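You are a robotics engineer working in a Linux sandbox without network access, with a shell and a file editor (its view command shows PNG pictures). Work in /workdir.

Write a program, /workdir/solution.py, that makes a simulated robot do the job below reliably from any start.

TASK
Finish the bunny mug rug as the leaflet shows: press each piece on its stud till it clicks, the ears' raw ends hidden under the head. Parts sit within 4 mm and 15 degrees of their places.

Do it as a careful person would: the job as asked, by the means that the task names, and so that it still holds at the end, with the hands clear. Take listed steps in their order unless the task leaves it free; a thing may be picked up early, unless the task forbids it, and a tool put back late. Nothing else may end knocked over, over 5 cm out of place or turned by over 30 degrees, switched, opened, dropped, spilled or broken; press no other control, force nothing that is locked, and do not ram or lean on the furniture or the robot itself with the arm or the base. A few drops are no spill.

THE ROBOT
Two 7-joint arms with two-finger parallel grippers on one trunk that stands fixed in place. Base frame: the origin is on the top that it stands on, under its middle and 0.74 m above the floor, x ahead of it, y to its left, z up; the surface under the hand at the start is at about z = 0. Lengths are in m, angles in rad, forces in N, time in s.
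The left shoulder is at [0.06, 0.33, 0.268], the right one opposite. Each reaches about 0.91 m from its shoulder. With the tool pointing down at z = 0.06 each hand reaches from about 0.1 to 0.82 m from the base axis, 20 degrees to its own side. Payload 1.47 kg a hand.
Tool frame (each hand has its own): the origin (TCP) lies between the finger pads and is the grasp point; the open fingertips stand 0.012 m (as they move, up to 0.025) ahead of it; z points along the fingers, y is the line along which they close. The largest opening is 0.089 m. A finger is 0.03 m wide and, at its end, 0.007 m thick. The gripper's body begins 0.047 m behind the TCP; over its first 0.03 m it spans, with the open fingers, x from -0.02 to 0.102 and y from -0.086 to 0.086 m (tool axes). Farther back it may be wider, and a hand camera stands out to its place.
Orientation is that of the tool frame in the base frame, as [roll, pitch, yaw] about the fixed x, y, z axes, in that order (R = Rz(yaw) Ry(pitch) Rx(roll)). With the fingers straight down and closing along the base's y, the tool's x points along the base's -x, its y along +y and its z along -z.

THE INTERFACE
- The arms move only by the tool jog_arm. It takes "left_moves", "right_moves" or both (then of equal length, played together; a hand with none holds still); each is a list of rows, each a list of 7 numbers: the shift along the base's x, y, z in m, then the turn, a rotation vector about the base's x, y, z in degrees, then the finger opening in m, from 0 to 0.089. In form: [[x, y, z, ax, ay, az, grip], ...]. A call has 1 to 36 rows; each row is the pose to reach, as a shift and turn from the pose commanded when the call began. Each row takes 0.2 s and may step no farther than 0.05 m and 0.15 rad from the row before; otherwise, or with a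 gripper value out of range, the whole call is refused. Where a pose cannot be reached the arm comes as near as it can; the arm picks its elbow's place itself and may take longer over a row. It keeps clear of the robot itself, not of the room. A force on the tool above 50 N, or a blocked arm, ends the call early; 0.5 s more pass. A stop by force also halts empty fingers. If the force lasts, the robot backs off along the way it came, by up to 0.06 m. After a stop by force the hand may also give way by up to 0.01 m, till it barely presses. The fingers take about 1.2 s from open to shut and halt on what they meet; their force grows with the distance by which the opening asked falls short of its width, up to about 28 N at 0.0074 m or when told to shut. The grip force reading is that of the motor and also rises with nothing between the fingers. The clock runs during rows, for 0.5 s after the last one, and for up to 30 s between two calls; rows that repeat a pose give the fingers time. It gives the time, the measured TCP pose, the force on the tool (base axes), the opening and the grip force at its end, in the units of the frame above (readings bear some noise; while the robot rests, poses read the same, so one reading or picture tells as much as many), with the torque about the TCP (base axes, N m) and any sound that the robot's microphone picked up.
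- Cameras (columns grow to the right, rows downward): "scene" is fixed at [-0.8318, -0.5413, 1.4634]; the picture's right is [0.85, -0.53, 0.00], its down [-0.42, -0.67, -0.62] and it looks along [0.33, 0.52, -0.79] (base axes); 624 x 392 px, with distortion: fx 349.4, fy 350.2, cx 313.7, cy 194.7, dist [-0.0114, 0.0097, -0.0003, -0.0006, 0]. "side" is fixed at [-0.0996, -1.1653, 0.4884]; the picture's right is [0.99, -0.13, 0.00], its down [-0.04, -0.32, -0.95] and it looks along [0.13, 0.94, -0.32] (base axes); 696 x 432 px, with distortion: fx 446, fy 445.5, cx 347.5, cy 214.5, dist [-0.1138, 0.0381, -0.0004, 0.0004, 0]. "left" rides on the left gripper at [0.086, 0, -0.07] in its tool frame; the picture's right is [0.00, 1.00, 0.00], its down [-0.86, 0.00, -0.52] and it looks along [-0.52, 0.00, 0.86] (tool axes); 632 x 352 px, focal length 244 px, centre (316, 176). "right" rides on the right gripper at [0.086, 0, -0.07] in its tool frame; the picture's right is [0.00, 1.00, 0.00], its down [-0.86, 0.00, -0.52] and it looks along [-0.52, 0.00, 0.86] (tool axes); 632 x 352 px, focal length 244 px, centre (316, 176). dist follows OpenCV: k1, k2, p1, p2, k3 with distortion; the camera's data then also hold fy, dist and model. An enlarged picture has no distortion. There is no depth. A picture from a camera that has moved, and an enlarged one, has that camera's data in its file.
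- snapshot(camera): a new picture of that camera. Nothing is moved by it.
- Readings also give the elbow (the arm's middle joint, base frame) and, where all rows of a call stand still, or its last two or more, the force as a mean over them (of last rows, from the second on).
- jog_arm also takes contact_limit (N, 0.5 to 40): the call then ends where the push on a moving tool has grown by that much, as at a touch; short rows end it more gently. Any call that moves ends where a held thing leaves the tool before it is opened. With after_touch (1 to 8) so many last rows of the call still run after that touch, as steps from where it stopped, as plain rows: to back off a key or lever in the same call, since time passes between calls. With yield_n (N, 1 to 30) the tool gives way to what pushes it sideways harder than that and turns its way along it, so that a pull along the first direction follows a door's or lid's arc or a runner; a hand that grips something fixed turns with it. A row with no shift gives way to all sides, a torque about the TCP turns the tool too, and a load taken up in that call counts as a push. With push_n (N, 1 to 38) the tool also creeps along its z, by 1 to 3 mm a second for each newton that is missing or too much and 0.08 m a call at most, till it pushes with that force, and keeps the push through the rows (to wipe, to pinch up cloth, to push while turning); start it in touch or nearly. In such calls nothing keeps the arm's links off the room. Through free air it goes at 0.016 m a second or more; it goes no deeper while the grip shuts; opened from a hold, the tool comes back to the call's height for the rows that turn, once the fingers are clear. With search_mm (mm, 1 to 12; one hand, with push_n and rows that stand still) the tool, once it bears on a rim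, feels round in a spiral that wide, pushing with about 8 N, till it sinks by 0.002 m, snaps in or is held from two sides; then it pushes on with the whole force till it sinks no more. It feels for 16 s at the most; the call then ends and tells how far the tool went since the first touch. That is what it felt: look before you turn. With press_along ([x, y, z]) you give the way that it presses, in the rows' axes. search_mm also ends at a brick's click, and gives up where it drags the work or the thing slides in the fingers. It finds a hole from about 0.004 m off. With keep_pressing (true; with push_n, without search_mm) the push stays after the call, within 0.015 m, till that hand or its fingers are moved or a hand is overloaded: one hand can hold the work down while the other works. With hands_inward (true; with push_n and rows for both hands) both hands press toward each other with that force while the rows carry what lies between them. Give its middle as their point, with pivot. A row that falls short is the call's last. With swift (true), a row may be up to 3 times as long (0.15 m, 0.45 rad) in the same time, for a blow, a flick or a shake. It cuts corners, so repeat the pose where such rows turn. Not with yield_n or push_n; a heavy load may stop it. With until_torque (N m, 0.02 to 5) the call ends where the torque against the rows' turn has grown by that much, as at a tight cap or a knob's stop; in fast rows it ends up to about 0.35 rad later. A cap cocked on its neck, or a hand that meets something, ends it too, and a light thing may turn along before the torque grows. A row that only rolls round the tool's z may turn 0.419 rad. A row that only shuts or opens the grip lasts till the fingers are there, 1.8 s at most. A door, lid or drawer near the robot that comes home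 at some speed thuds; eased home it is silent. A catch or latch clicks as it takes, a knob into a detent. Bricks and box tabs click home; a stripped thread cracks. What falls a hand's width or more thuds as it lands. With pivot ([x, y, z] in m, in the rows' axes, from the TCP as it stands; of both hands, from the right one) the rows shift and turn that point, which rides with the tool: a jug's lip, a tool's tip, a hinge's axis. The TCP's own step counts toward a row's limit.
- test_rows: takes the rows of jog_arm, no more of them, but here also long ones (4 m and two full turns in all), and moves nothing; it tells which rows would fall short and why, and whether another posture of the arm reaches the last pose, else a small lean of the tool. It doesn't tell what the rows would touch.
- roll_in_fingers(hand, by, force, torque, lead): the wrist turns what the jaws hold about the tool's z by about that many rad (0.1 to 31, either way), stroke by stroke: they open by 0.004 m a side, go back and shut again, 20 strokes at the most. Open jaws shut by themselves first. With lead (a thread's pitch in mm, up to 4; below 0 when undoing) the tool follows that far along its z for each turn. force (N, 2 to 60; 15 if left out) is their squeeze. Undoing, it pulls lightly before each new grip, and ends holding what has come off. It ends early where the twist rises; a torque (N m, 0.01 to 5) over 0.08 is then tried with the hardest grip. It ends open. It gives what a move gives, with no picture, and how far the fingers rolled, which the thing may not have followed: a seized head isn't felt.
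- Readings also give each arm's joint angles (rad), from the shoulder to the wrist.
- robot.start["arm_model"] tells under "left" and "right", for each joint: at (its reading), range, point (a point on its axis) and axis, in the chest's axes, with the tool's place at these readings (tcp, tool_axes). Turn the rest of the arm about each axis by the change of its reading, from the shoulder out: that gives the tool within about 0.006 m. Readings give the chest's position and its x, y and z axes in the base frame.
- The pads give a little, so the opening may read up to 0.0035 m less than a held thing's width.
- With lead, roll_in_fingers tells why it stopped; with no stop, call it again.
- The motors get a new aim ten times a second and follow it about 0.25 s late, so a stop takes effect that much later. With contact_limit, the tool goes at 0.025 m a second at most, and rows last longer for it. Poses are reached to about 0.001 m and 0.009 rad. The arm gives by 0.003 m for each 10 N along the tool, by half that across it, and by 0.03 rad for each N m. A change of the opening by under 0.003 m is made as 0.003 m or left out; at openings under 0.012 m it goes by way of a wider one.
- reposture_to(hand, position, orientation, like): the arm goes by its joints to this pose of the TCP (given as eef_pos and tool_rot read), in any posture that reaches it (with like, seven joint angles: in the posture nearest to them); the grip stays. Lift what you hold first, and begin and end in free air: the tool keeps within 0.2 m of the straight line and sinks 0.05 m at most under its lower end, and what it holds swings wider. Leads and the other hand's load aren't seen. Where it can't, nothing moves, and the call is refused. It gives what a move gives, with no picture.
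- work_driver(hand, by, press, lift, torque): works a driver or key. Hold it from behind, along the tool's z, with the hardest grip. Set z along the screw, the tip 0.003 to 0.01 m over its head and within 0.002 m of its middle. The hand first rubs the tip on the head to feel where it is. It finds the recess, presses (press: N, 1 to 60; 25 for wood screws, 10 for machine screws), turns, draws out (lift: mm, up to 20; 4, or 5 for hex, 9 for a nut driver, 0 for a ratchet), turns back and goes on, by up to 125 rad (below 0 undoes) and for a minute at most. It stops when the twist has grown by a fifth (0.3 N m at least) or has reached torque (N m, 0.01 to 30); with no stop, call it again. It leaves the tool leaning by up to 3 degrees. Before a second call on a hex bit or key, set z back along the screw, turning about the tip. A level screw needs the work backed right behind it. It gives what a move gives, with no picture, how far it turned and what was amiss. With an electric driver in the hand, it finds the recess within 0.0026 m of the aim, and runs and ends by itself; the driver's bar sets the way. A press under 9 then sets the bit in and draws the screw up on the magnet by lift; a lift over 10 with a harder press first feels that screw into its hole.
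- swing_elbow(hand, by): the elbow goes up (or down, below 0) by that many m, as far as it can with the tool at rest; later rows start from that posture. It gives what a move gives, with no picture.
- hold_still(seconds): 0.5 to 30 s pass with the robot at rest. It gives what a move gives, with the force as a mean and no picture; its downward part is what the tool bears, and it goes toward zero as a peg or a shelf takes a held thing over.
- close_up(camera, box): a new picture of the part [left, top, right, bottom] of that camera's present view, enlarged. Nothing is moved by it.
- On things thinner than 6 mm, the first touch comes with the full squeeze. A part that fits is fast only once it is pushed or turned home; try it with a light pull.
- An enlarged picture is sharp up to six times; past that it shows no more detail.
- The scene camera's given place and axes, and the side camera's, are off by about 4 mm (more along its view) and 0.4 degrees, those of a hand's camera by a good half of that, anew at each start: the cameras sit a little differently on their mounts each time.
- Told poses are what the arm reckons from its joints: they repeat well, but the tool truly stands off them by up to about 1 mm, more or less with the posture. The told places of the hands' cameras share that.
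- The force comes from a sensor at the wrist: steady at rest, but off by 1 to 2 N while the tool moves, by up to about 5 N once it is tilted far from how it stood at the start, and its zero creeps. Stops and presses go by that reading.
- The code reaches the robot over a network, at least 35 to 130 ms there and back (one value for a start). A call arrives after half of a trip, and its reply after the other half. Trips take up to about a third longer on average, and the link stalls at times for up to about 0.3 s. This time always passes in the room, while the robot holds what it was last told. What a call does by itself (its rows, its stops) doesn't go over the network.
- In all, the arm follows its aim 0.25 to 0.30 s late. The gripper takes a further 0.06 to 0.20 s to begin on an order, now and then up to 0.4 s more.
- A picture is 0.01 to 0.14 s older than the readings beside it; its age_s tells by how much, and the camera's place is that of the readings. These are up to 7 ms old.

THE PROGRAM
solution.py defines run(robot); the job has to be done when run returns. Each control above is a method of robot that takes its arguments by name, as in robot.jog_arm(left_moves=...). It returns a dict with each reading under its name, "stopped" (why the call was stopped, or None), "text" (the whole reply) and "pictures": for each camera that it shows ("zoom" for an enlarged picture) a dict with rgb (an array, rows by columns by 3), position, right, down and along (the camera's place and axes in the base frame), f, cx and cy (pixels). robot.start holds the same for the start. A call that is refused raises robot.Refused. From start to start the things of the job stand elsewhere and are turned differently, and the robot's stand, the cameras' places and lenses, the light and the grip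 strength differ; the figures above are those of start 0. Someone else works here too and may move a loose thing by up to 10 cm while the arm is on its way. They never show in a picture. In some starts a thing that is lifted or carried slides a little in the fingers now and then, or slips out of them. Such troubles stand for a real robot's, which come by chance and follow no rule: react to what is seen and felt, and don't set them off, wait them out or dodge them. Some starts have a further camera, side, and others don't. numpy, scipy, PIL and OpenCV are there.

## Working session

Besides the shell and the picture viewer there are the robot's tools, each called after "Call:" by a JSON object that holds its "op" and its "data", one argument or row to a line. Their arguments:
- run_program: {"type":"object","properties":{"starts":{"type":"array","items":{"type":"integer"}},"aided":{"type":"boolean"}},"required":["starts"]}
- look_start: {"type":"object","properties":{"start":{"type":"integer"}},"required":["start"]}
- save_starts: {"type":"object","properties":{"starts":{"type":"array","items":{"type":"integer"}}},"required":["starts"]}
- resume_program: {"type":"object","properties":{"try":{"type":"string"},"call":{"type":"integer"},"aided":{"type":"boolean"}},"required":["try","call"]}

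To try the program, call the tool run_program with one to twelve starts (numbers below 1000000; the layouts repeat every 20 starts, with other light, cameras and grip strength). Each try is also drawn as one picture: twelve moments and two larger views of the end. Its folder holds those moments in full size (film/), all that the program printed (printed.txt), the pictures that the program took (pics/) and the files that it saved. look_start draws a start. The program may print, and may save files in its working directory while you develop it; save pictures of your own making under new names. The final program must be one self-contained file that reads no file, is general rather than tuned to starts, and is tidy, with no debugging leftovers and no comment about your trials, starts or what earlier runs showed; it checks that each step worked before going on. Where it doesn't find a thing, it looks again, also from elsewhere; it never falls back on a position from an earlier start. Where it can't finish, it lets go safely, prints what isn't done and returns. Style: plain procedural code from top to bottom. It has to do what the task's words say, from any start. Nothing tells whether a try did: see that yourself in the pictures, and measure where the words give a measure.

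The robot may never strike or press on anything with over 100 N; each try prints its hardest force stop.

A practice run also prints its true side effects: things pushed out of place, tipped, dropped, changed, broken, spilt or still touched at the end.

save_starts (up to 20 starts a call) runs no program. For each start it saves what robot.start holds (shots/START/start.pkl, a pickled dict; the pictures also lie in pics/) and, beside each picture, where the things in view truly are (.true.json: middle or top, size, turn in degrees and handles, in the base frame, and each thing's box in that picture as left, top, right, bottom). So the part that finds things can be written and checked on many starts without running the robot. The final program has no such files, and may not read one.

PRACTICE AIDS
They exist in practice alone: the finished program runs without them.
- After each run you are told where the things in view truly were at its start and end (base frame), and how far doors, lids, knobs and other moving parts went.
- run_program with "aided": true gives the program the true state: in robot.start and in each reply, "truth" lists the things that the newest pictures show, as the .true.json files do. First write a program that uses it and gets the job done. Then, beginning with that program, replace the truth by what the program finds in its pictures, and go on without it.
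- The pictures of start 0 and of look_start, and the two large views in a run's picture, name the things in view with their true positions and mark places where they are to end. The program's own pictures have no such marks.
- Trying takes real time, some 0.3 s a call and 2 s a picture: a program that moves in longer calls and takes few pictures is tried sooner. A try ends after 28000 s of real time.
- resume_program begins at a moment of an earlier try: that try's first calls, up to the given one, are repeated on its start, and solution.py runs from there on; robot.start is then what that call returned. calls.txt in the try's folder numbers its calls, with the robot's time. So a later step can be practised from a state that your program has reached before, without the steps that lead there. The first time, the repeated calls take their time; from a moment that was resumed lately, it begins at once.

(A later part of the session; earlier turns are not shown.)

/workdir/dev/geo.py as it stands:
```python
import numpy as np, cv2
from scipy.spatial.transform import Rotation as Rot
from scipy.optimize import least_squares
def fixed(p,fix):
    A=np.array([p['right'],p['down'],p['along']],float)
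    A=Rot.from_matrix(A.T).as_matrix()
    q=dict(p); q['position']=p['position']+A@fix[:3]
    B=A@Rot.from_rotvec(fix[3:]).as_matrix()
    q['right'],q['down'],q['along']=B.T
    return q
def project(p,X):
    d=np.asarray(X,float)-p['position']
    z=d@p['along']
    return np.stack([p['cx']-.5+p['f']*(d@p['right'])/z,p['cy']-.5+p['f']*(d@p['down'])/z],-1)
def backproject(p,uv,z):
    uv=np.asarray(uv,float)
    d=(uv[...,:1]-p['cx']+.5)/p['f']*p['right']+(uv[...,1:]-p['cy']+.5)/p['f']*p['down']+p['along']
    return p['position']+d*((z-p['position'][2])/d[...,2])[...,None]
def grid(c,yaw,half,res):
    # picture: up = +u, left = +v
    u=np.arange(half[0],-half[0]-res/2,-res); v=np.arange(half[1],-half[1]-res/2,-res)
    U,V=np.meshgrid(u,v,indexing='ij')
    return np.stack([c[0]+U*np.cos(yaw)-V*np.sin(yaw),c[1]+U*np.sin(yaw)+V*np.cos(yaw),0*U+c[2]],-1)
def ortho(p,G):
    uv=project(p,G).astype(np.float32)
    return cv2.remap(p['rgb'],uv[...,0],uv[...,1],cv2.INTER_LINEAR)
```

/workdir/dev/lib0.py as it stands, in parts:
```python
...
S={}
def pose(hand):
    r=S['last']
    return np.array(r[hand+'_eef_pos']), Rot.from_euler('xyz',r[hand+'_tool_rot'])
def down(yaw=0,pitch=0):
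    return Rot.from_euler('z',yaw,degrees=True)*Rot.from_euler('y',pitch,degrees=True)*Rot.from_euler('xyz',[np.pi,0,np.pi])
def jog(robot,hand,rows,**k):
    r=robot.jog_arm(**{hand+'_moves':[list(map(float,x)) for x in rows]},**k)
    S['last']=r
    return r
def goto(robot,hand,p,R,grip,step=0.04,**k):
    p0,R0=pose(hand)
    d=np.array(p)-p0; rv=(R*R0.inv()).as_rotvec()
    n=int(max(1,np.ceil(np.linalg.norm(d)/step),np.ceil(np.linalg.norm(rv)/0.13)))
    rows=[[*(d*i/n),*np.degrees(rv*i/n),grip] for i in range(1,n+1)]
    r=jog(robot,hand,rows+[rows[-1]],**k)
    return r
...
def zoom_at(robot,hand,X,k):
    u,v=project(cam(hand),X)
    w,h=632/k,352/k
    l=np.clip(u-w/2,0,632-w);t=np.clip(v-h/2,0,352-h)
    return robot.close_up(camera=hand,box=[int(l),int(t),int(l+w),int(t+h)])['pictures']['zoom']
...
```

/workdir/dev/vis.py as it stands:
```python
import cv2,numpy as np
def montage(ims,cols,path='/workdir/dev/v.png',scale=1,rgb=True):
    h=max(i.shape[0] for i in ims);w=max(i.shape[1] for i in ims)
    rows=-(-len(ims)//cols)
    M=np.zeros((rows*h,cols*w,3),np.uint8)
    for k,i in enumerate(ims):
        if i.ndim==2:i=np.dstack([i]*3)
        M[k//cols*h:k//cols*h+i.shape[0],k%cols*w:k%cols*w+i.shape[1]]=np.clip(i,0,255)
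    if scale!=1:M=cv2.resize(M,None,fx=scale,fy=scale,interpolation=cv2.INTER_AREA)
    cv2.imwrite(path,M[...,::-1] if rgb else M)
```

```bash
cd /workdir; grep -v -E '^(left_|right_|chest)' runs/006_start0/printed.txt | head -24 | cut -c1-700; python3 -c "
import sys; sys.path.insert(0,'dev')
from vis import *
import pickle
D=pickle.load(open('runs/006_start0/data.pkl','rb'))
montage([d['pic']['rgb'] for d in D],3)
"
```

```text
[0.3, -0.1, 0.03] 0 {'stopped': None, 'text': 'every row is in reach', 'every row is in reach': '', 'pictures': {}}
[0.15, -0.25, 0.03] -180 {'stopped': None, 'text': 'right hand would fall short: row 1 (row 1: joint 2, 4 at its end (1 is at the shoulder); short by 0.053 m and 0.349 rad; no clear posture reaches the last pose from here)', 'right hand would fall short': 'row 1 (row 1: joint 2, 4 at its end (1 is at the shoulder); short by 0.053 m and 0.349 rad; no clear posture reaches the last pose from here)', 'pictures': {}}
[0.1, 0.0, 0.03] 0 {'stopped': None, 'text': "right hand would fall short: row 1 (row 1: the arm would meet the robot's body; short by 0.024 m and 0.0 rad; no clear posture reaches the last pose from here; it does with the tool turned by [-0.192, 0.192, 0.0] rad about the base axes)", 'right hand would fall short': "row 1 (row 1: the arm would meet the robot's body; short by 0.024 m and 0.0 rad; no clear posture reaches the last pose from here; it does with the tool turned by [-0.192, 0.192, 0.0] rad about the base axes)", 'pictures': {}}
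[0.4, 0, 0.03] 90 {'stopped': None, 'text': 'right hand would fall short: row 1 (row 1: joint 7 at its end (1 is at the shoulder); short by 0.006 m and 0.035 rad; another posture of the arm reaches the last pose)', 'right hand would fall short': 'row 1 (row 1: joint 7 at its end (1 is at the shoulder); short by 0.006 m and 0.035 rad; another posture of the arm reaches the last pose)', 'pictures': {}}
[0.4, 0, 0.03] 45 {'stopped': None, 'text': 'every row is in reach', 'every row is in reach': '', 'pictures': {}}
rep (None, 4.0, [0.1496, 0.6803, 0.3001], [3.138, -0.002, 1.396], [-1.272, -0.401, -0.042, 2.227, -0.014, 1.312, 0.089], [0.1, 0.2, 0.0], 0.0888)
time_s: 4.0
(None, 8.5, [0.306, 0.1644, 0.108], [-3.136, -0.351, 1.569], [0.846, 0.279, 0.239, 2.182, 0.276, 0.394, -0.742], [-0.2, -0.3, 0.3], 0.0888)
(None, 11.1, [0.2048, 0.1126, 0.1117], [3.138, -0.347, 1.569], [0.922, 0.019, 0.333, 2.515, 0.344, 0.291, -0.63], [-0.1, -0.3, 0.0], 0.0888)
(None, 16.5, [0.2083, 0.029, 0.1073], [3.136, -0.344, 1.053], [1.035, -0.218, 0.157, 2.803, -0.089, 0.213, 0.227], [-0.2, -0.1, -0.1], 0.0888)
(None, 19.9, [0.3467, 0.2616, 0.1077], [-3.138, -0.349, 1.565], [0.93, 0.576, 0.182, 1.724, 0.136, 0.546, -0.606], [-0.2, -0.3, 0.3], 0.0888)
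rep (None, 21.5, [0.4495, -0.2207, 0.1502], [3.14, -0.009, 1.051], [0.614, -0.119, -0.339, 2.407, -0.047, 0.841, -0.742], [0.0, -0.5, 0.5], 0.0888)
0.089 ("stopped in row 14 (right hand): the force on the tool changed by as much as was asked; the commanded pose now lies on the row's line, as far along as the tool got", 27.8, [0.4504, -0.2199, 0.0153], [-3.142, 0.009, 1.042], [0.667, 0.248, -0.365, 2.478, 0.192, 0.445, -0.904], [-0.1, -0.1, 1.1], 0.0888)
time_s: 27.8
right joints allow a turn about the tool's z of: [4.538, -3.142]
stopped in row 14 (right hand): the force on the tool changed by as much as was asked; the commanded pose now lies on the row's line, as far along as the tool got
0.089 (None, 28.8, [0.4504, -0.2199, 0.0154], [-3.142, 0.009, 1.042], [0.667, 0.248, -0.365, 2.478, 0.192, 0.445, -0.904], [-0.1, -0.1, 0.6], 0.0888)
0.089 (None, 30.0, [0.4506, -0.219, 0.0251], [-3.142, 0.009, 1.042], [0.677, 0.216, -0.379, 2.478, 0.162, 0.471, -0.88], [0.1, -0.2, 0.1], 0.0888)
0.06 ("stopped in row 10 (right hand): the force on the tool changed by as much as was asked; the commanded pose now lies on the row's line, as far along as the tool got", 35.1, [0.4503, -0.2205, 0.024], [3.142, 0.0, 1.051], [0.661, 0.216, -0.367, 2.485, 0.175, 0.461, -0.904], [-0.2, -0.1, 1.1], 0.0599)
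0.06 (None, 36.1, [0.4503, -0.2205, 0.0241], [3.142, 0.0, 1.051], [0.661, 0.216, -0.368, 2.485, 0.173, 0.459, -0.904], [-0.2, 0.0, 0.7], 0.0599)
0.06 (None, 37.5, [0.4498, -0.2203, 0.0336], [3.14, 0.0, 1.051], [0.67, 0.185, -0.379, 2.487, 0.145, 0.485, -0.883], [0.1, -0.2, 0.1], 0.0599)
0.04 ("stopped in row 9 (right hand): the force on the tool changed by as much as was asked; the commanded pose now lies on the row's line, as far along as the tool got", 42.2, [0.4502, -0.2199, 0.027], [-3.141, 0.0, 1.042], [0.661, 0.206, -0.368, 2.485, 0.162, 0.469, -0.885], [0.3, 0.0, 0.6], 0.04)
0.04 (None, 43.2, [0.45, -0.2199, 0.027], [-3.141, 0.0, 1.042], [0.661, 0.206, -0.368, 2.485, 0.162, 0.468, -0.885], [0.2, -0.2, 0.6], 0.04)
0.04 (None, 44.5, [0.4495, -0.2201, 0.0366], [-3.141, 0.0, 1.042], [0.668, 0.175, -0.379, 2.487, 0.134, 0.496, -0.864], [0.2, -0.2, -0.1], 0.04)
```

View /workdir/dev/v.png

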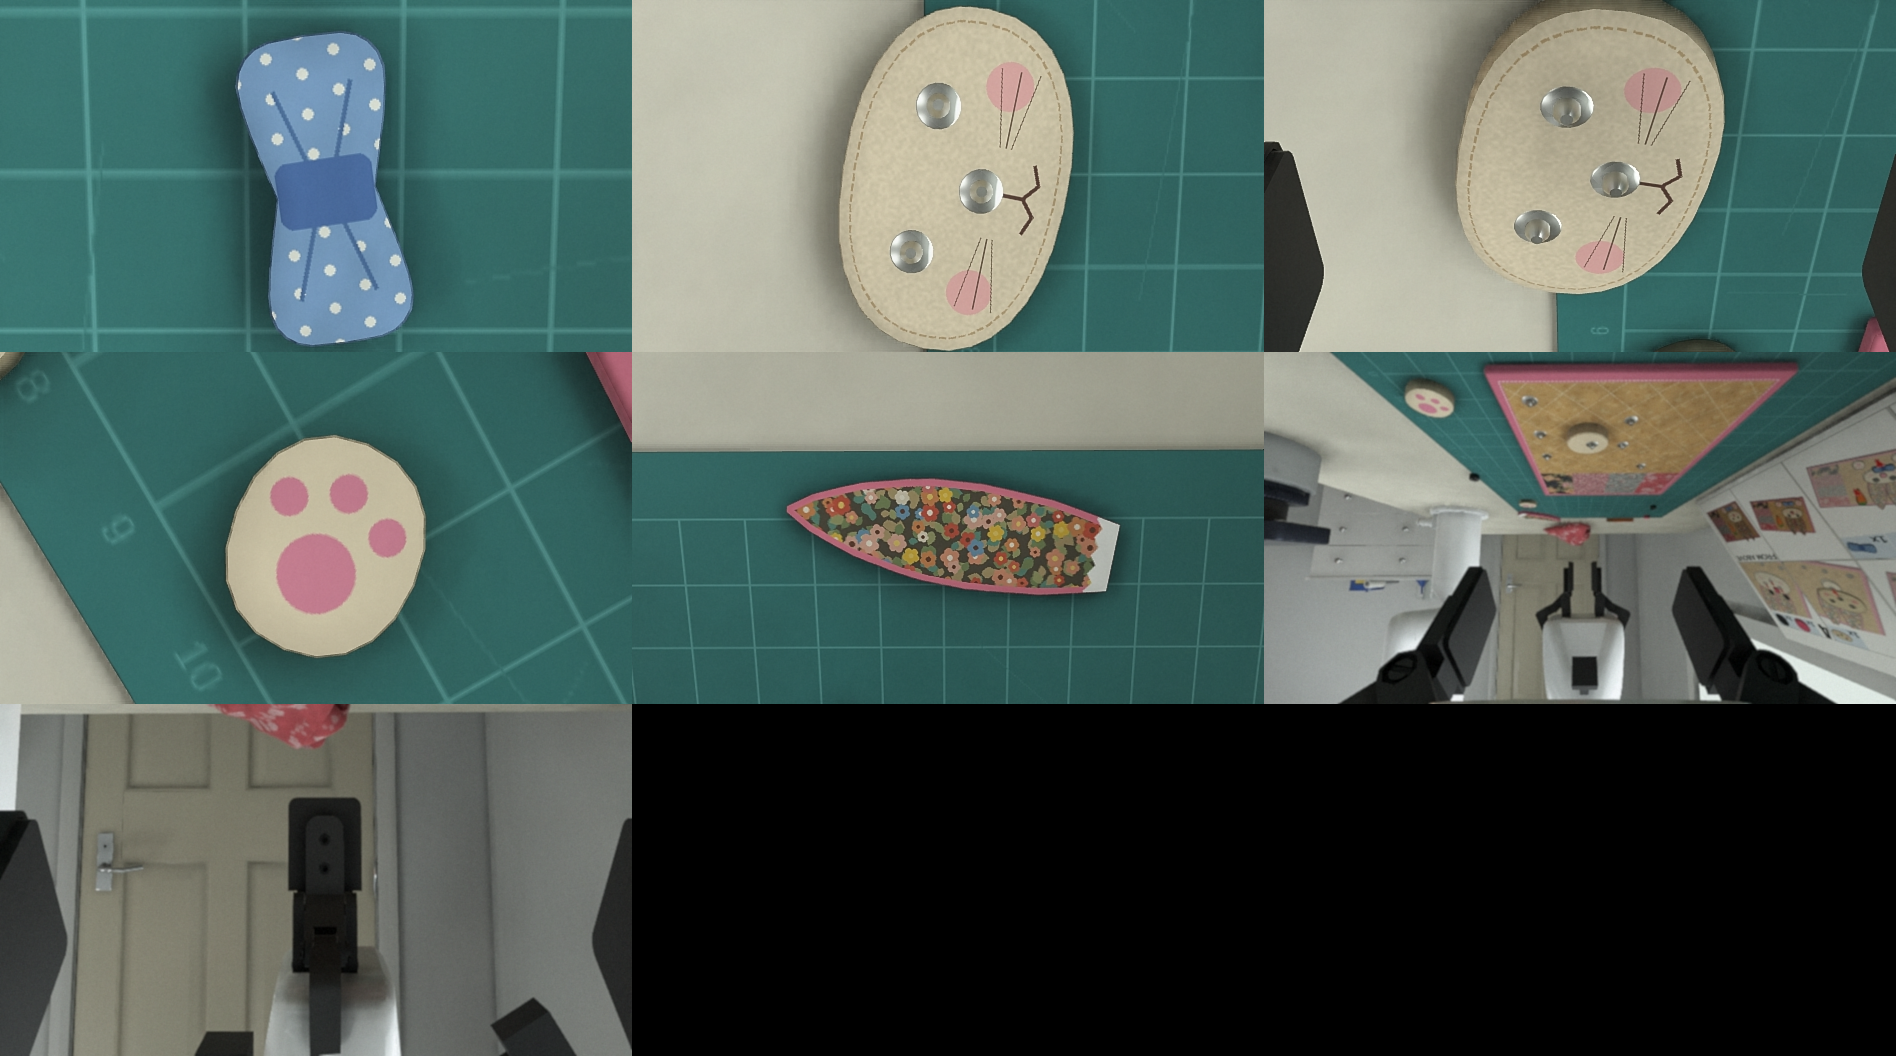

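```bash
cd /workdir; cat > dev/model0.py <<'EOF'
import sys; sys.path.insert(0,'/workdir/dev')
from geo import *; from vis import *
import pickle
fix=np.load('dev/fix0r.npy')
A=pickle.load(open('runs/005_start0/data.pkl','rb'));B=pickle.load(open('runs/006_start0/data.pkl','rb'))
L={'bow':(B[0],[0.306,0.221,0.0137],98),'head':(B[1],[0.205,0.17,0.0133],79),'paw':(B[3],[0.237,0.078,0.0137],-52),'ear':(B[4],[0.347,0.319,0.0134],81),
 'carrot':(A[14],[0.454,-0.411,0.013],101),'eye':(A[15],[0.503,-0.267,0.011],0),'nose':(A[16],[0.517,-0.371,0.011],0)}
ims=[]
res=0.000125
for n,half in (('ear',(0.065,0.025)),('head',(0.065,0.05)),('carrot',(0.065,0.02)),('bow',(0.065,0.03)),('paw',(0.065,0.02))):
    d,c,yaw=L[n]
    G=grid(c,np.radians(yaw+90),half,res)
    o=ortho(fixed(d['pic'],fix),G)
    np.save(f'dev/tex_{n}.npy',o)
    o=o.copy()
    H,W=o.shape[:2]
    for k in range(-6,7):
        y=H//2+k*80; x=W//2+k*80
        o[y,::4]=(255,255,0) if k==0 else 0
        if 0<=x<W:o[::4,x]=(255,255,0) if k==0 else 0
    ims.append(o)
cv2.imwrite('dev/v.png',np.hstack(ims)[...,::-1])
EOF
python3 dev/model0.py
```

```text
(no output)
```

View /workdir/dev/v.png

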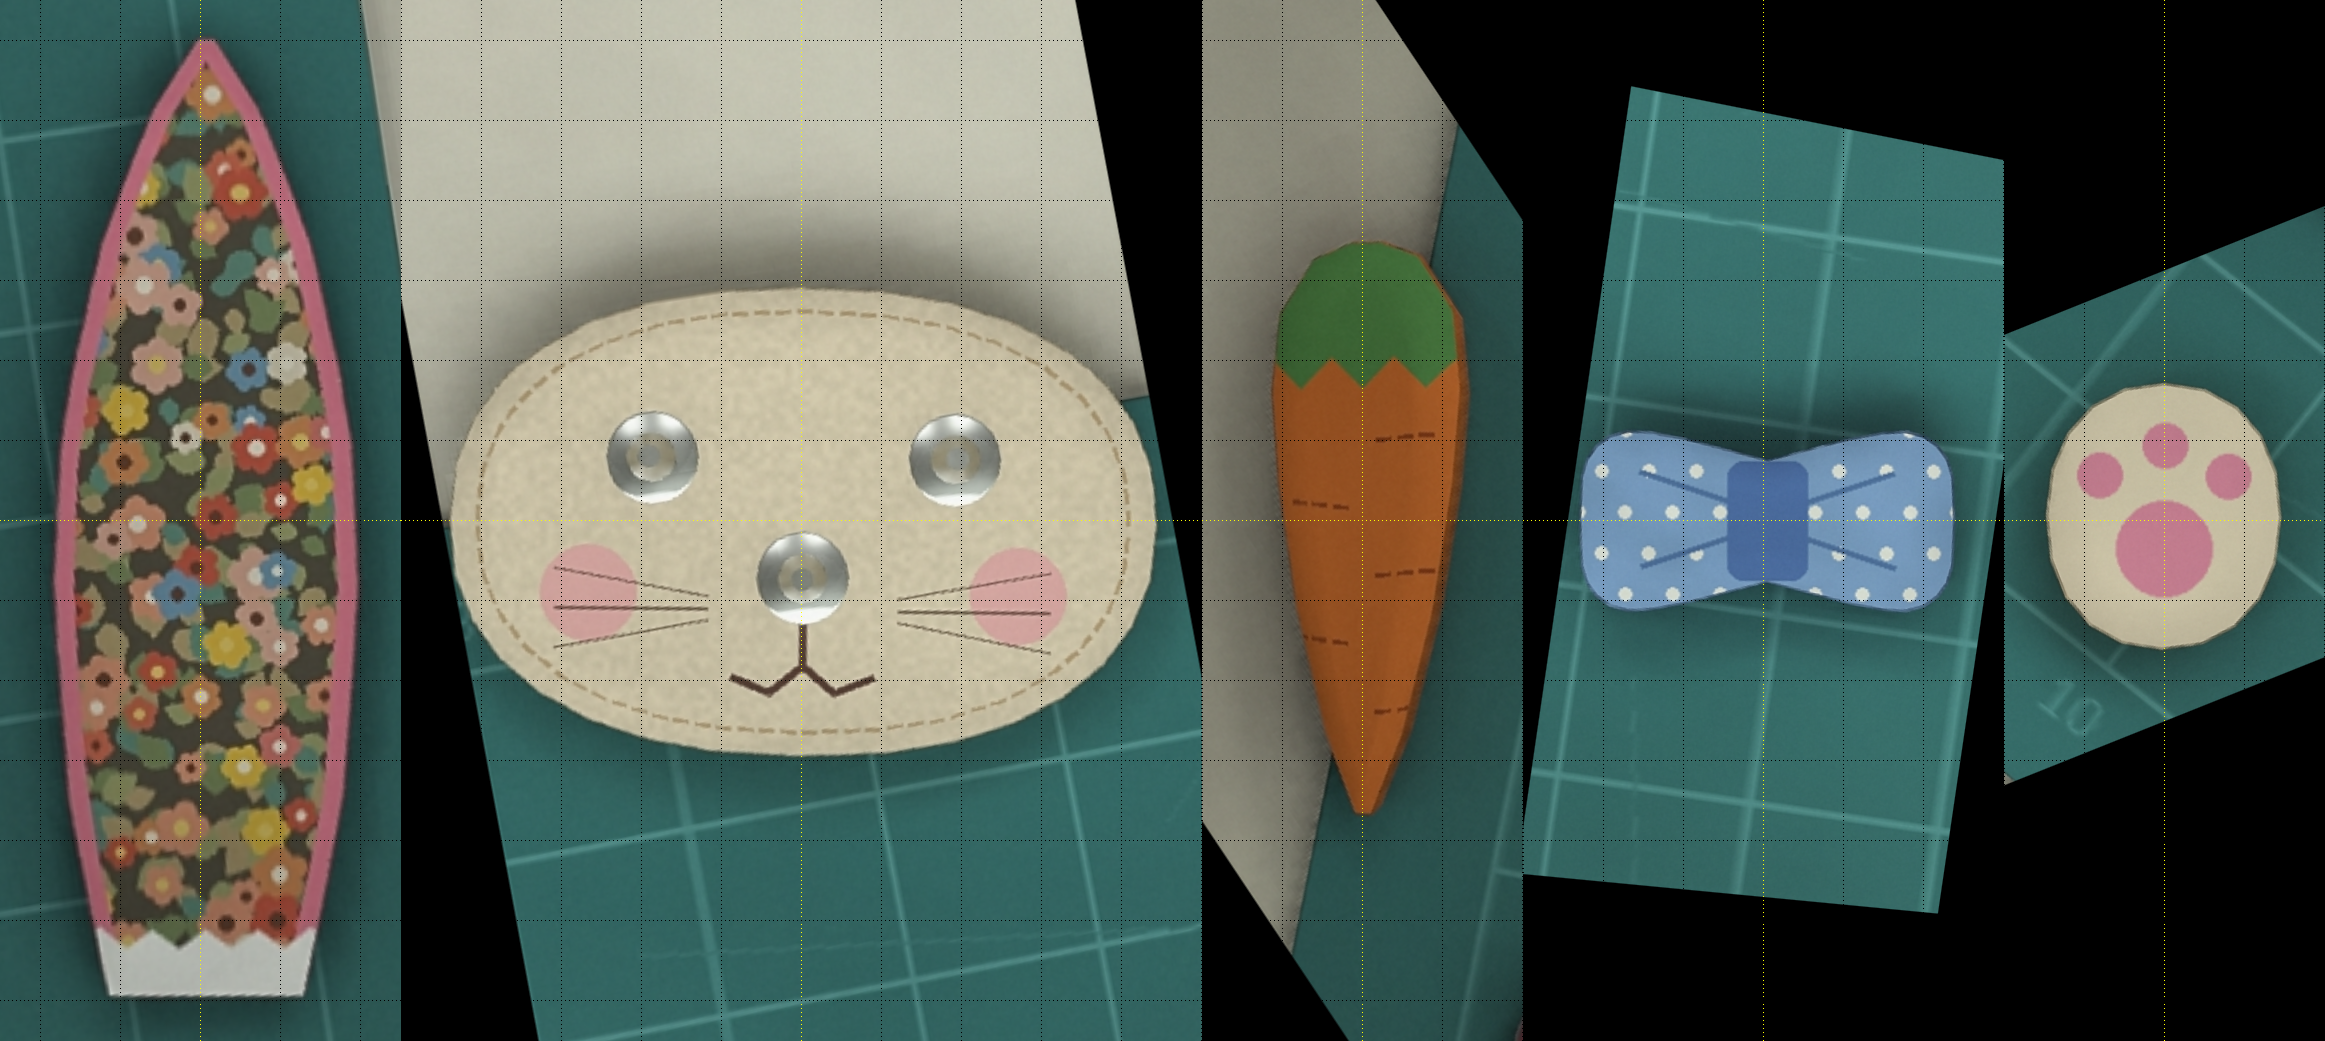

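```bash
cd /workdir; cat >> dev/lib0.py <<'EOF'
def short(r,hand):
    return (r['stopped'] or '')[:60],r['time_s'],r[hand+'_eef_pos'],r[hand+'_tool_rot'],r[hand+'_wrist_force'],r[hand+'_ft_torque'],r[hand+'_width'],r[hand+'_gripper_force'],[(k,v) for k,v in r.items() if 'sound' in k or 'heard' in k or 'click' in k]
def rep(robot,hand,p,R,like=None):
    k={} if like is None else dict(like=list(map(float,like)))
    try:
        r=robot.reposture_to(hand=hand,position=list(map(float,p)),orientation=list(map(float,R.as_euler('xyz'))),**k)
        S['last']=r; return r
    except robot.Refused as e: print('refused',e)
def tip(w): return 0.0123+np.sqrt(0.055**2-(w/2-0.009)**2)-0.042
def wrap(a): return (a+180)%360-180
def fly(robot,hand,p,yaw,grip):
    # right arm only, tool down
    p0,R0=pose(hand)
    y0=np.degrees(np.arctan2(-R0.as_matrix()[1,0],-R0.as_matrix()[0,0]))
    b=lambda p:np.degrees(np.arctan2(p[1]+0.33,p[0]-0.06))
    un=lambda y,p:b(p)-180+wrap(y-b(p)+180)
    a,c=un(y0,p0),un(yaw,p)
    d=np.array(p)-p0
    n=int(max(1,np.ceil(np.linalg.norm(d)/0.04),np.ceil(abs(c-a)/10)))
    n=int(max(1,np.ceil(np.linalg.norm(d)/0.04),np.ceil(abs(c-a)/8)))
    while True:
        m=min(n,30); p1,R1=pose(hand)
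        rows=[[*(d*i/n),0,0,(c-a)*i/n,grip] for i in range(1,m+1)]
        jog(robot,hand,rows)
        if m==n: break
        d=d*(1-m/n); a=a+(c-a)*m/n; n-=m
    return goto(robot,hand,p,down(yaw),grip)
EOF
cat dev/lib0.py > solution.py; cat >> solution.py <<'EOF'
def run(robot):
    S['last']=robot.start
    out=[]
    def rec(tag,hand,p):
        out.append(dict(tag=tag,hand=hand,pic=p,pos=S['last'][hand+'_eef_pos'],rot=S['last'][hand+'_tool_rot'],w=S['last'][hand+'_width']))
    H='right'
    for tag,X,up,w,k in [('ear',[0.25,-0.36],-45,0.039,2),('carrot',[0.454,-0.411],191,0.025,3),('eye',[0.503,-0.267],-90,0.014,6),('paw',[0.244,-0.227],-44,0.03,5),('bow',[0.306,0.221],188,0.048,4),('head',[0.205,0.17],-101,0.06,2.5)]:
        if tag=='ear': 
            X=[0.25+0.02*np.cos(np.radians(135)),-0.36+0.02*np.sin(np.radians(135))]
            continue
        rep(robot,'left',[0.15,0.68,0.3],down(-100),[-1.3,-0.3,0,2.2,0,1.2,0])
        o=w+0.016
        fly(robot,H,[*X,0.12],up,o)
        z=0.0055+tip(w)
        goto(robot,H,[*X,z+0.02],down(up),o)
        goto(robot,H,[*X,z],down(up),o,step=0.01)
        r=jog(robot,H,[[0,0,0,0,0,0,0]]*3);print(tag,short(r,H))
        r=goto(robot,H,[*X,0.12],down(up),0);print(tag,short(r,H))
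        rec(tag+'h',H,zoom_at(robot,H,[*X,0.12-0.02],k))
        fly(robot,H,[0.35,-0.15,0.2],-90,0)
        Rs=Rot.from_euler('x',80,degrees=True)*down(-90)
        goto(robot,H,[0.35,-0.12,0.25],Rs,0)
        r=rep(robot,'left',[0.35,0.03,0.16],Rot.from_euler('x',-60,degrees=True)*down(-90),[0.6,0,0,2,0,1.2,0])
        S['last']=robot.hold_still(seconds=0.5)
        rec(tag,'left',zoom_at(robot,'left',pose(H)[0]+Rs.apply([0,0,0.025]),k+1 if k<6 else 6))
        rep(robot,'left',[0.15,0.68,0.3],down(-100),[-1.3,-0.3,0,2.2,0,1.2,0])
        goto(robot,H,[0.35,-0.15,0.2],down(-90),0)
        fly(robot,H,[*X,0.12],up,0)
        goto(robot,H,[*X,z+0.001],down(up),0,step=0.02)
        r=jog(robot,H,[[0,0,0,0,0,0,o]]*3)
        goto(robot,H,[*X,0.12],down(up),o)
    tag,X,up,w,k='ear',np.array([0.347,0.319])-0.015*np.array([np.cos(np.radians(171)),np.sin(np.radians(171))]),171,0.039,2
    o=w+0.016
    fly(robot,H,[*X,0.12],up,o)
    z=0.0055+tip(w)
    goto(robot,H,[*X,z+0.02],down(up),o)
    goto(robot,H,[*X,z],down(up),o,step=0.01)
    r=jog(robot,H,[[0,0,0,0,0,0,0]]*3);print(tag,short(r,H))
    r=goto(robot,H,[*X,0.12],down(up),0);print(tag,short(r,H))
    rec(tag+'h',H,zoom_at(robot,H,[*X,0.12-0.02],k))
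    fly(robot,H,[0.35,-0.15,0.2],-90,0)
    goto(robot,H,[0.35,-0.12,0.25],Rs,0)
    r=rep(robot,'left',[0.35,0.03,0.16],Rot.from_euler('x',-60,degrees=True)*down(-90),[0.6,0,0,2,0,1.2,0])
    S['last']=robot.hold_still(seconds=0.5)
    rec(tag,'left',zoom_at(robot,'left',pose(H)[0]+Rs.apply([-0.015,0,0.025]),2))
    pickle.dump(out,open('data.pkl','wb'))
EOF
```

```text
(no output)
```

Call:
{"op": "run_program", "data": {
  "starts": [0],
  "aided": true
}}

```text
start 0: the program ran to its end; ended at 219 s after 118 calls; force stops 0; side effects: bunny ear a is still touched; picture: runs/007_start0/film.png
truly, at the start (base frame, m): padded floral ear middle [0.347, 0.319, 0.008], turned 81.0 degrees; padded floral ear middle [0.25, -0.36, 0.008], turned -135.0 degrees; felt paw middle [0.237, 0.078, 0.008], turned -52.0 degrees; felt paw middle [0.244, -0.227, 0.008], turned -134.0 degrees; dotted bow middle [0.306, 0.221, 0.008], turned 98.0 degrees; felt carrot middle [0.454, -0.411, 0.008], turned 101.0 degrees; felt bunny head middle [0.205, 0.17, 0.01], turned 79.0 degrees; button eye middle [0.503, -0.267, 0.008], turned 88.0 degrees; button eye middle [0.199, -0.085, 0.008], turned 29.0 degrees; button nose middle [0.517, -0.371, 0.008], turned -160.0 degrees; bunny mug rug middle [0.387, -0.03, 0.014], turned -90.0 degrees; leaflet middle [0.677, -0.03, 0.133], turned -90.0 degrees; teal class mat middle [0.382, -0.03, 0.002], turned -90.0 degrees
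truly, at the end (base frame, m): padded floral ear middle [0.351, -0.101, 0.231], turned 180.0 degrees; padded floral ear middle [0.25, -0.36, 0.008], turned -135.0 degrees; felt paw middle [0.237, 0.078, 0.008], turned -52.0 degrees; felt paw middle [0.244, -0.227, 0.008], turned -136.0 degrees; dotted bow middle [0.305, 0.22, 0.008], turned 98.0 degrees; felt carrot middle [0.455, -0.411, 0.008], turned 99.0 degrees; felt bunny head middle [0.205, 0.169, 0.01], turned 80.0 degrees; button eye middle [0.503, -0.267, 0.008], turned 88.0 degrees; button eye middle [0.199, -0.085, 0.008], turned 29.0 degrees; button nose middle [0.517, -0.371, 0.008], turned -160.0 degrees; bunny mug rug middle [0.387, -0.03, 0.014], turned -90.0 degrees; teal class mat middle [0.382, -0.03, 0.002], turned -90.0 degrees; leaflet middle [0.677, -0.03, 0.133], turned -90.0 degrees
carrot ('', 13.8, [0.4538, -0.4107, 0.0311], [-3.14, 0.003, 0.194], [0.1, -0.2, 0.1], [0.04, 0.01, 0.01], 0.0181, 27.6, [])
carrot ('', 15.4, [0.4542, -0.4113, 0.1204], [-3.141, -0.002, 0.192], [-0.1, -0.3, -0.2], [0.05, -0.01, 0.0], 0.0181, 27.3, [])
eye ('', 52.5, [0.503, -0.2673, 0.0309], [-3.14, -0.002, 1.571], [-0.1, -0.2, 0.5], [0.03, 0.0, 0.0], 0.0141, 28.0, [])
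eye ('', 53.9, [0.5031, -0.2673, 0.1205], [3.138, -0.002, 1.571], [0.1, -0.3, 0.1], [0.04, 0.02, 0.0], 0.0141, 27.7, [])
paw ('', 90.1, [0.2436, -0.2273, 0.0309], [-3.141, 0.002, 2.373], [-0.4, 0.0, 1.4], [0.0, -0.01, 0.0], 0.0237, 28.0, [])
paw ('', 91.5, [0.2439, -0.227, 0.1196], [-3.141, 0.002, 2.373], [0.1, -0.1, -0.3], [0.02, 0.01, 0.0], 0.0237, 27.7, [])
bow ('', 128.0, [0.3067, 0.2206, 0.0291], [3.142, 0.002, 0.141], [-0.3, 0.1, 0.4], [0.02, -0.03, 0.01], 0.0477, 26.9, [])
bow ('', 129.4, [0.3058, 0.2207, 0.1201], [3.142, 0.002, 0.141], [-0.1, -0.1, 0.0], [0.02, -0.01, 0.0], 0.0477, 27.0, [])
head ('', 166.8, [0.2057, 0.1701, 0.0272], [-3.138, 0.002, 1.38], [0.5, 0.0, 0.4], [0.0, 0.0, 0.0], 0.04, 24.6, [])
head ('', 168.2, [0.2044, 0.1703, 0.1196], [-3.14, -0.003, 1.38], [-0.2, 0.0, -0.4], [0.01, -0.02, 0.0], 0.04, 24.4, [])
ear ('', 204.5, [0.3618, 0.3165, 0.03], [-3.138, 0.003, -0.153], [0.2, -0.1, 0.0], [0.0, 0.03, 0.01], 0.0389, 27.6, [])
ear ('', 206.1, [0.3611, 0.3166, 0.1206], [-3.14, -0.005, -0.162], [-0.1, 0.0, -0.2], [0.01, -0.02, 0.0], 0.0389, 26.9, [])
```

```bash
cd /workdir; python3 -c "
import sys; sys.path.insert(0,'dev')
from vis import *
import pickle
D=pickle.load(open('runs/007_start0/data.pkl','rb'))
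montage([d['pic']['rgb'] for d in D],4,scale=0.8)
"
```

```text
(no output)
```

View /workdir/dev/v.png

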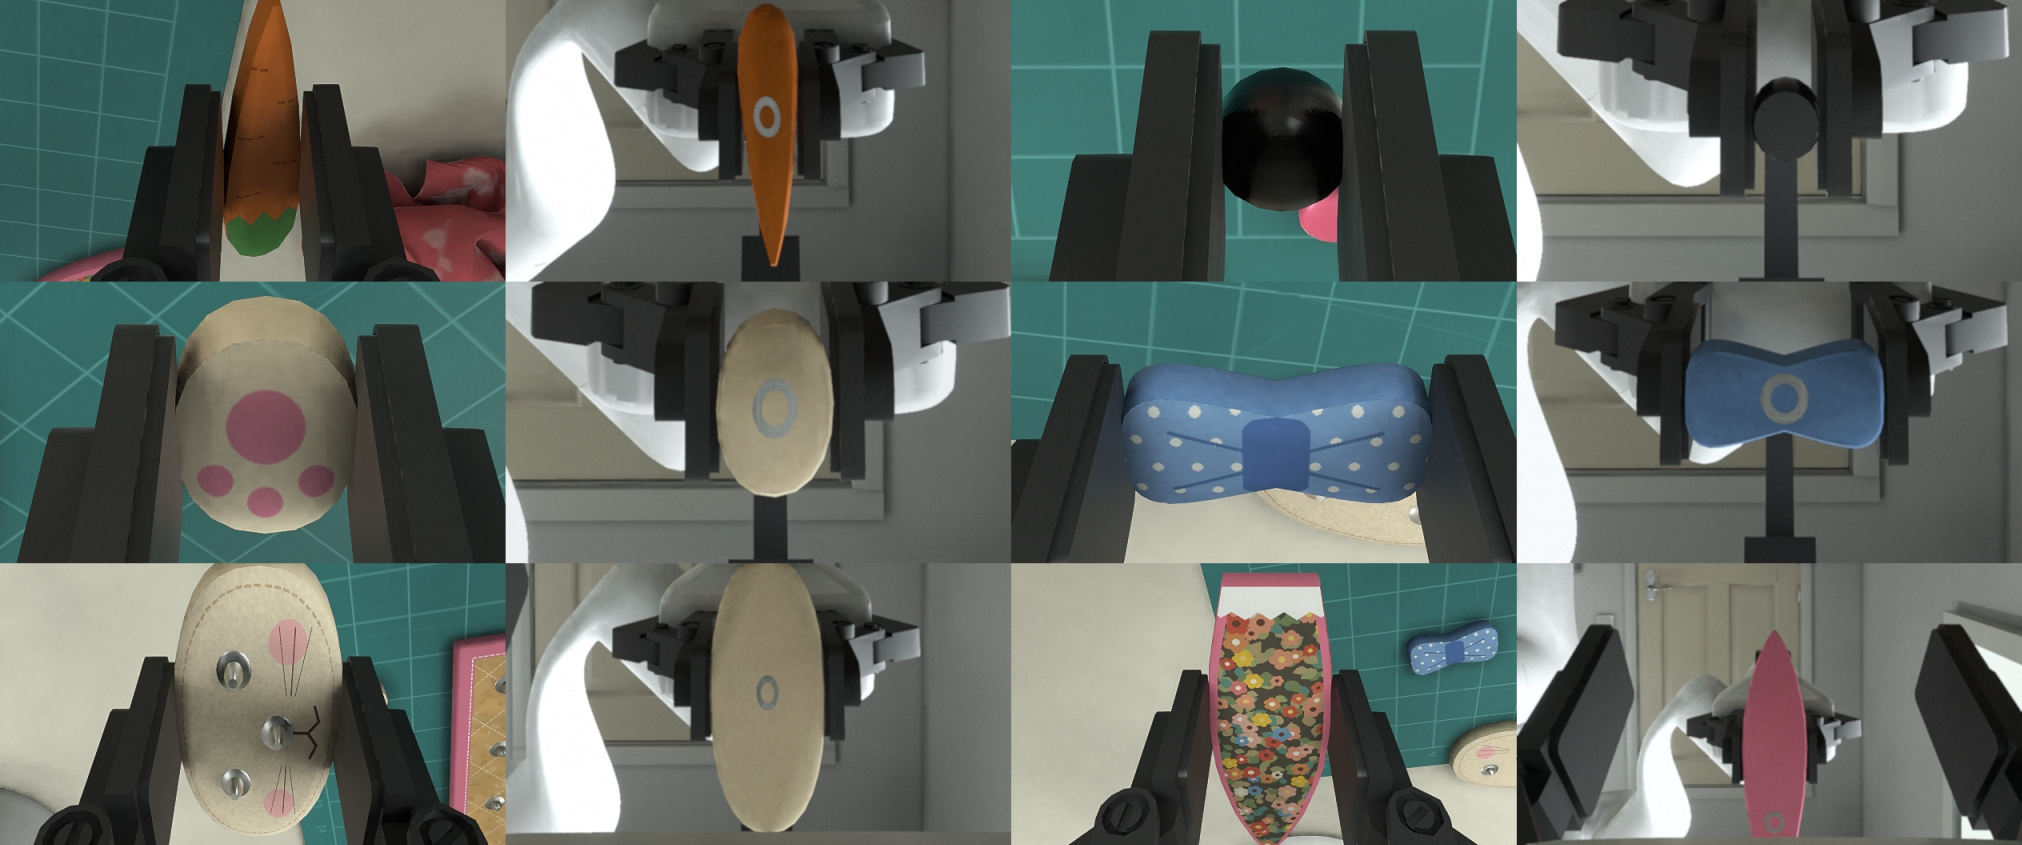

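```bash
cd /workdir; cat > dev/under.py <<'EOF'
import sys; sys.path.insert(0,'/workdir/dev')
from geo import *; from vis import *
import pickle
D=pickle.load(open('runs/007_start0/data.pkl','rb'))
Rs=Rot.from_euler('x',80,degrees=True)*Rot.from_euler('z',-90,degrees=True)*Rot.from_euler('xyz',[np.pi,0,np.pi])
ims=[]
res=0.000125
for d,zz in zip(D[1::2],(0.0311-0.002,0.0309-0.003,0.0309-0.003,0.0291-0.003,0.0272-0.003,0.030-0.003)):
    G=grid([0,0,zz],0,(0.085,0.02),res)
    G=Rs.apply(G.reshape(-1,3)).reshape(G.shape)+[0.35,-0.12,0.25]
    o=ortho(d['pic'],G)
    H,W=o.shape[:2]
    o=np.clip(o*1.5,0,255).astype(np.uint8)
    for k in range(-8,9):
        o[H//2+k*80,::4]=(255,255,0)
    ims.append(o)
cv2.imwrite('dev/v.png',np.hstack(ims)[...,::-1])
EOF
python3 dev/under.py
```

```text
(no output)
```

View /workdir/dev/v.png

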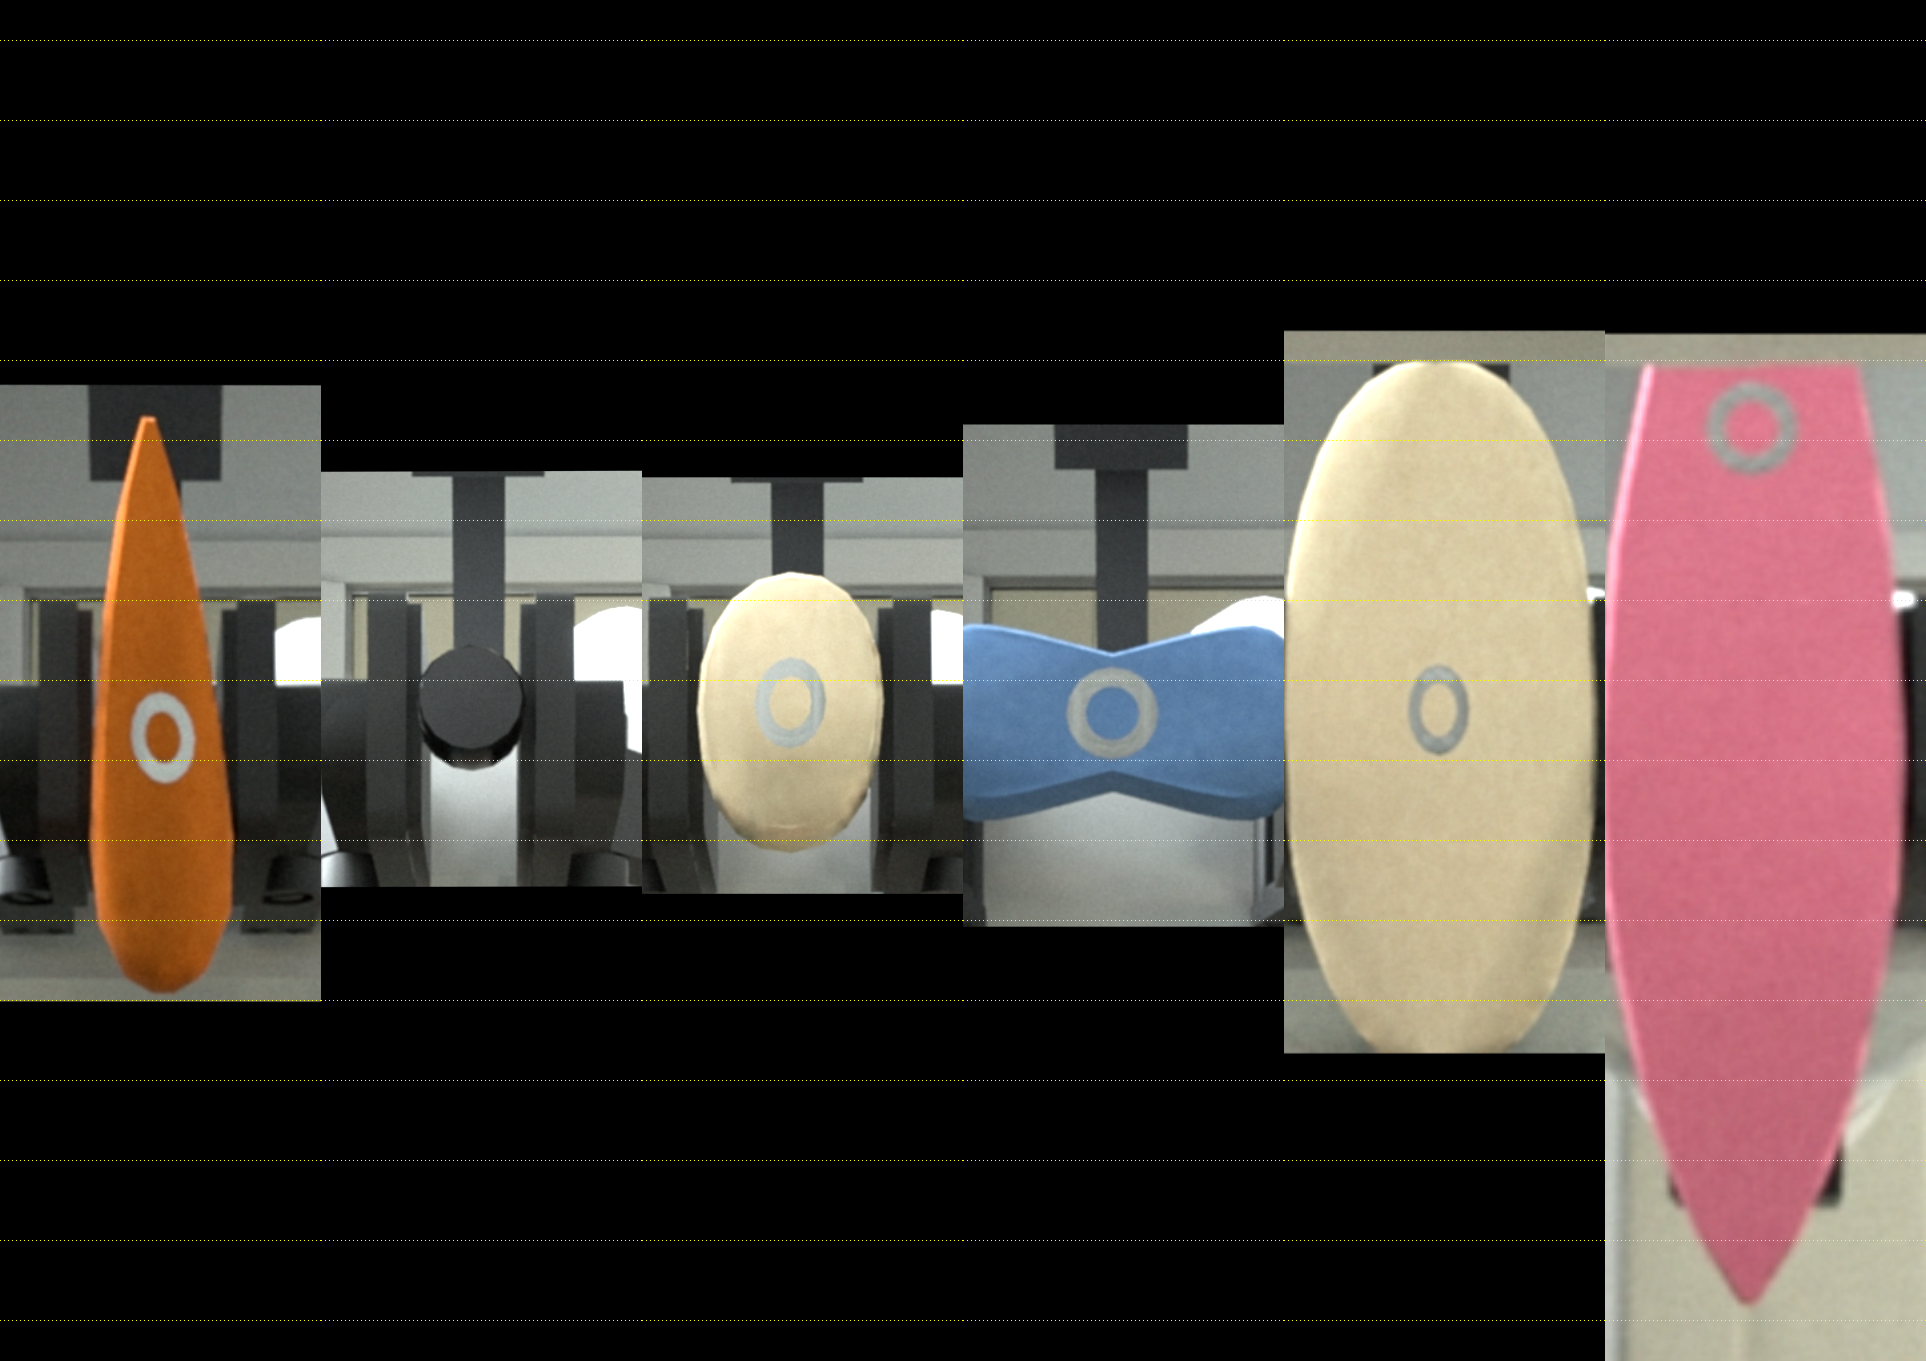

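```bash
cd /workdir; cat >> dev/lib0.py <<'EOF'
def dirv(a): return np.array([np.cos(np.radians(a)),np.sin(np.radians(a))])
def settle(robot,H,p,R,g):
    for i in range(3):
        goto(robot,H,p,R,g,step=0.01)
        if np.linalg.norm(pose(H)[0]-p)<0.0003: break
def grab(robot,H,X,yaw,w,g,gap=0.0025,extra=0.016):
    o=w+extra
    fly(robot,H,[*X,0.10],yaw,o)
    z=0.003+gap+tip(w)
    goto(robot,H,[*X,z+0.02],down(yaw),o)
    settle(robot,H,np.array([*X,z]),down(yaw),o)
    r=jog(robot,H,[[0,0,0,0,0,0,g]]*3);print('grab',short(r,H))
    r=goto(robot,H,[*X,0.10],down(yaw),g)
    return z-0.003
def extra(r):
    return [l for l in r['text'].split('\n') if not l.startswith(('left','right','chest','time'))]
def slow(robot,H,X,yaw,z,g,n=14,lim=30):
    fly(robot,H,[*X,0.10],yaw,g)
    goto(robot,H,[*X,z+0.012],down(yaw),g)
    settle(robot,H,np.array([*X,z+0.007]),down(yaw),g)
    for i in range(n):
        r=jog(robot,H,[[0,0,-0.001,0,0,0,g]]*2)
        print(i,((pose(H)[0]-[*X,z])*1000).round(1),r[H+'_wrist_force'],r[H+'_ft_torque'],r[H+'_width'],extra(r))
        if r[H+'_wrist_force'][2]>lim: break
EOF
cat dev/lib0.py > solution.py; cat >> solution.py <<'EOF'
def run(robot):
    S['last']=robot.start
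    H='right'
    rep(robot,'left',[0.15,0.68,0.3],down(-100),[-1.3,-0.3,0,2.2,0,1.2,0])
    rug=np.array([0.3868,-0.0298])
    def leave(w,yaw):
        r=jog(robot,H,[[0,0,0.0,0,0,0,w]]*3); print('open',short(r,H),extra(r))
        p=pose(H)[0]
        goto(robot,H,[*p[:2],p[2]+0.02],down(yaw),w,step=0.005)
        goto(robot,H,[*p[:2],0.10],down(yaw),w)
        r=robot.snapshot(camera=H)
        print([(t['name'],t['centre'],t['yaw'],t['tilt'],t['foot_top_z']) for t in r['truth'] if t['centre'][0]>0.29 and abs(t['centre'][1])<0.1 and 'mat' not in t['name'] and 'leaf' not in t['name']] if isinstance(r['truth'],list) else r['truth'])
    X=np.array([0.347,0.319])+dirv(171)*(0.0004-0.050)+dirv(261)*-0.0007
    h=grab(robot,H,X,171,0.033,0)
    slow(robot,H,rug+[0.004,0.083],0,0.009+h,0,n=20)
    leave(0.037,0)
    X=np.array([0.237,0.078])+dirv(38)*0.0004
    h=grab(robot,H,X,38-180,0.03,0.026)
    slow(robot,H,rug+[-0.075+0.002,0.108],180,0.009+h,0.026,n=16)
    leave(0.037,180)
    X=np.array([0.205,0.170])
    h=grab(robot,H,X,-101,0.06,0.05)
    slow(robot,H,rug+[-0.028,0.062],-270,0.020+h,0.05,n=16)
    leave(0.066,-270)
    X=np.array([0.503,-0.267])
    h=grab(robot,H,X,-90,0.014,0.0)
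    slow(robot,H,rug+[-0.028+0.008,0.062-0.019],-90,0.0305+h,0.0,n=16)
    leave(0.02,-90)
EOF
```

```text
(no output)
```

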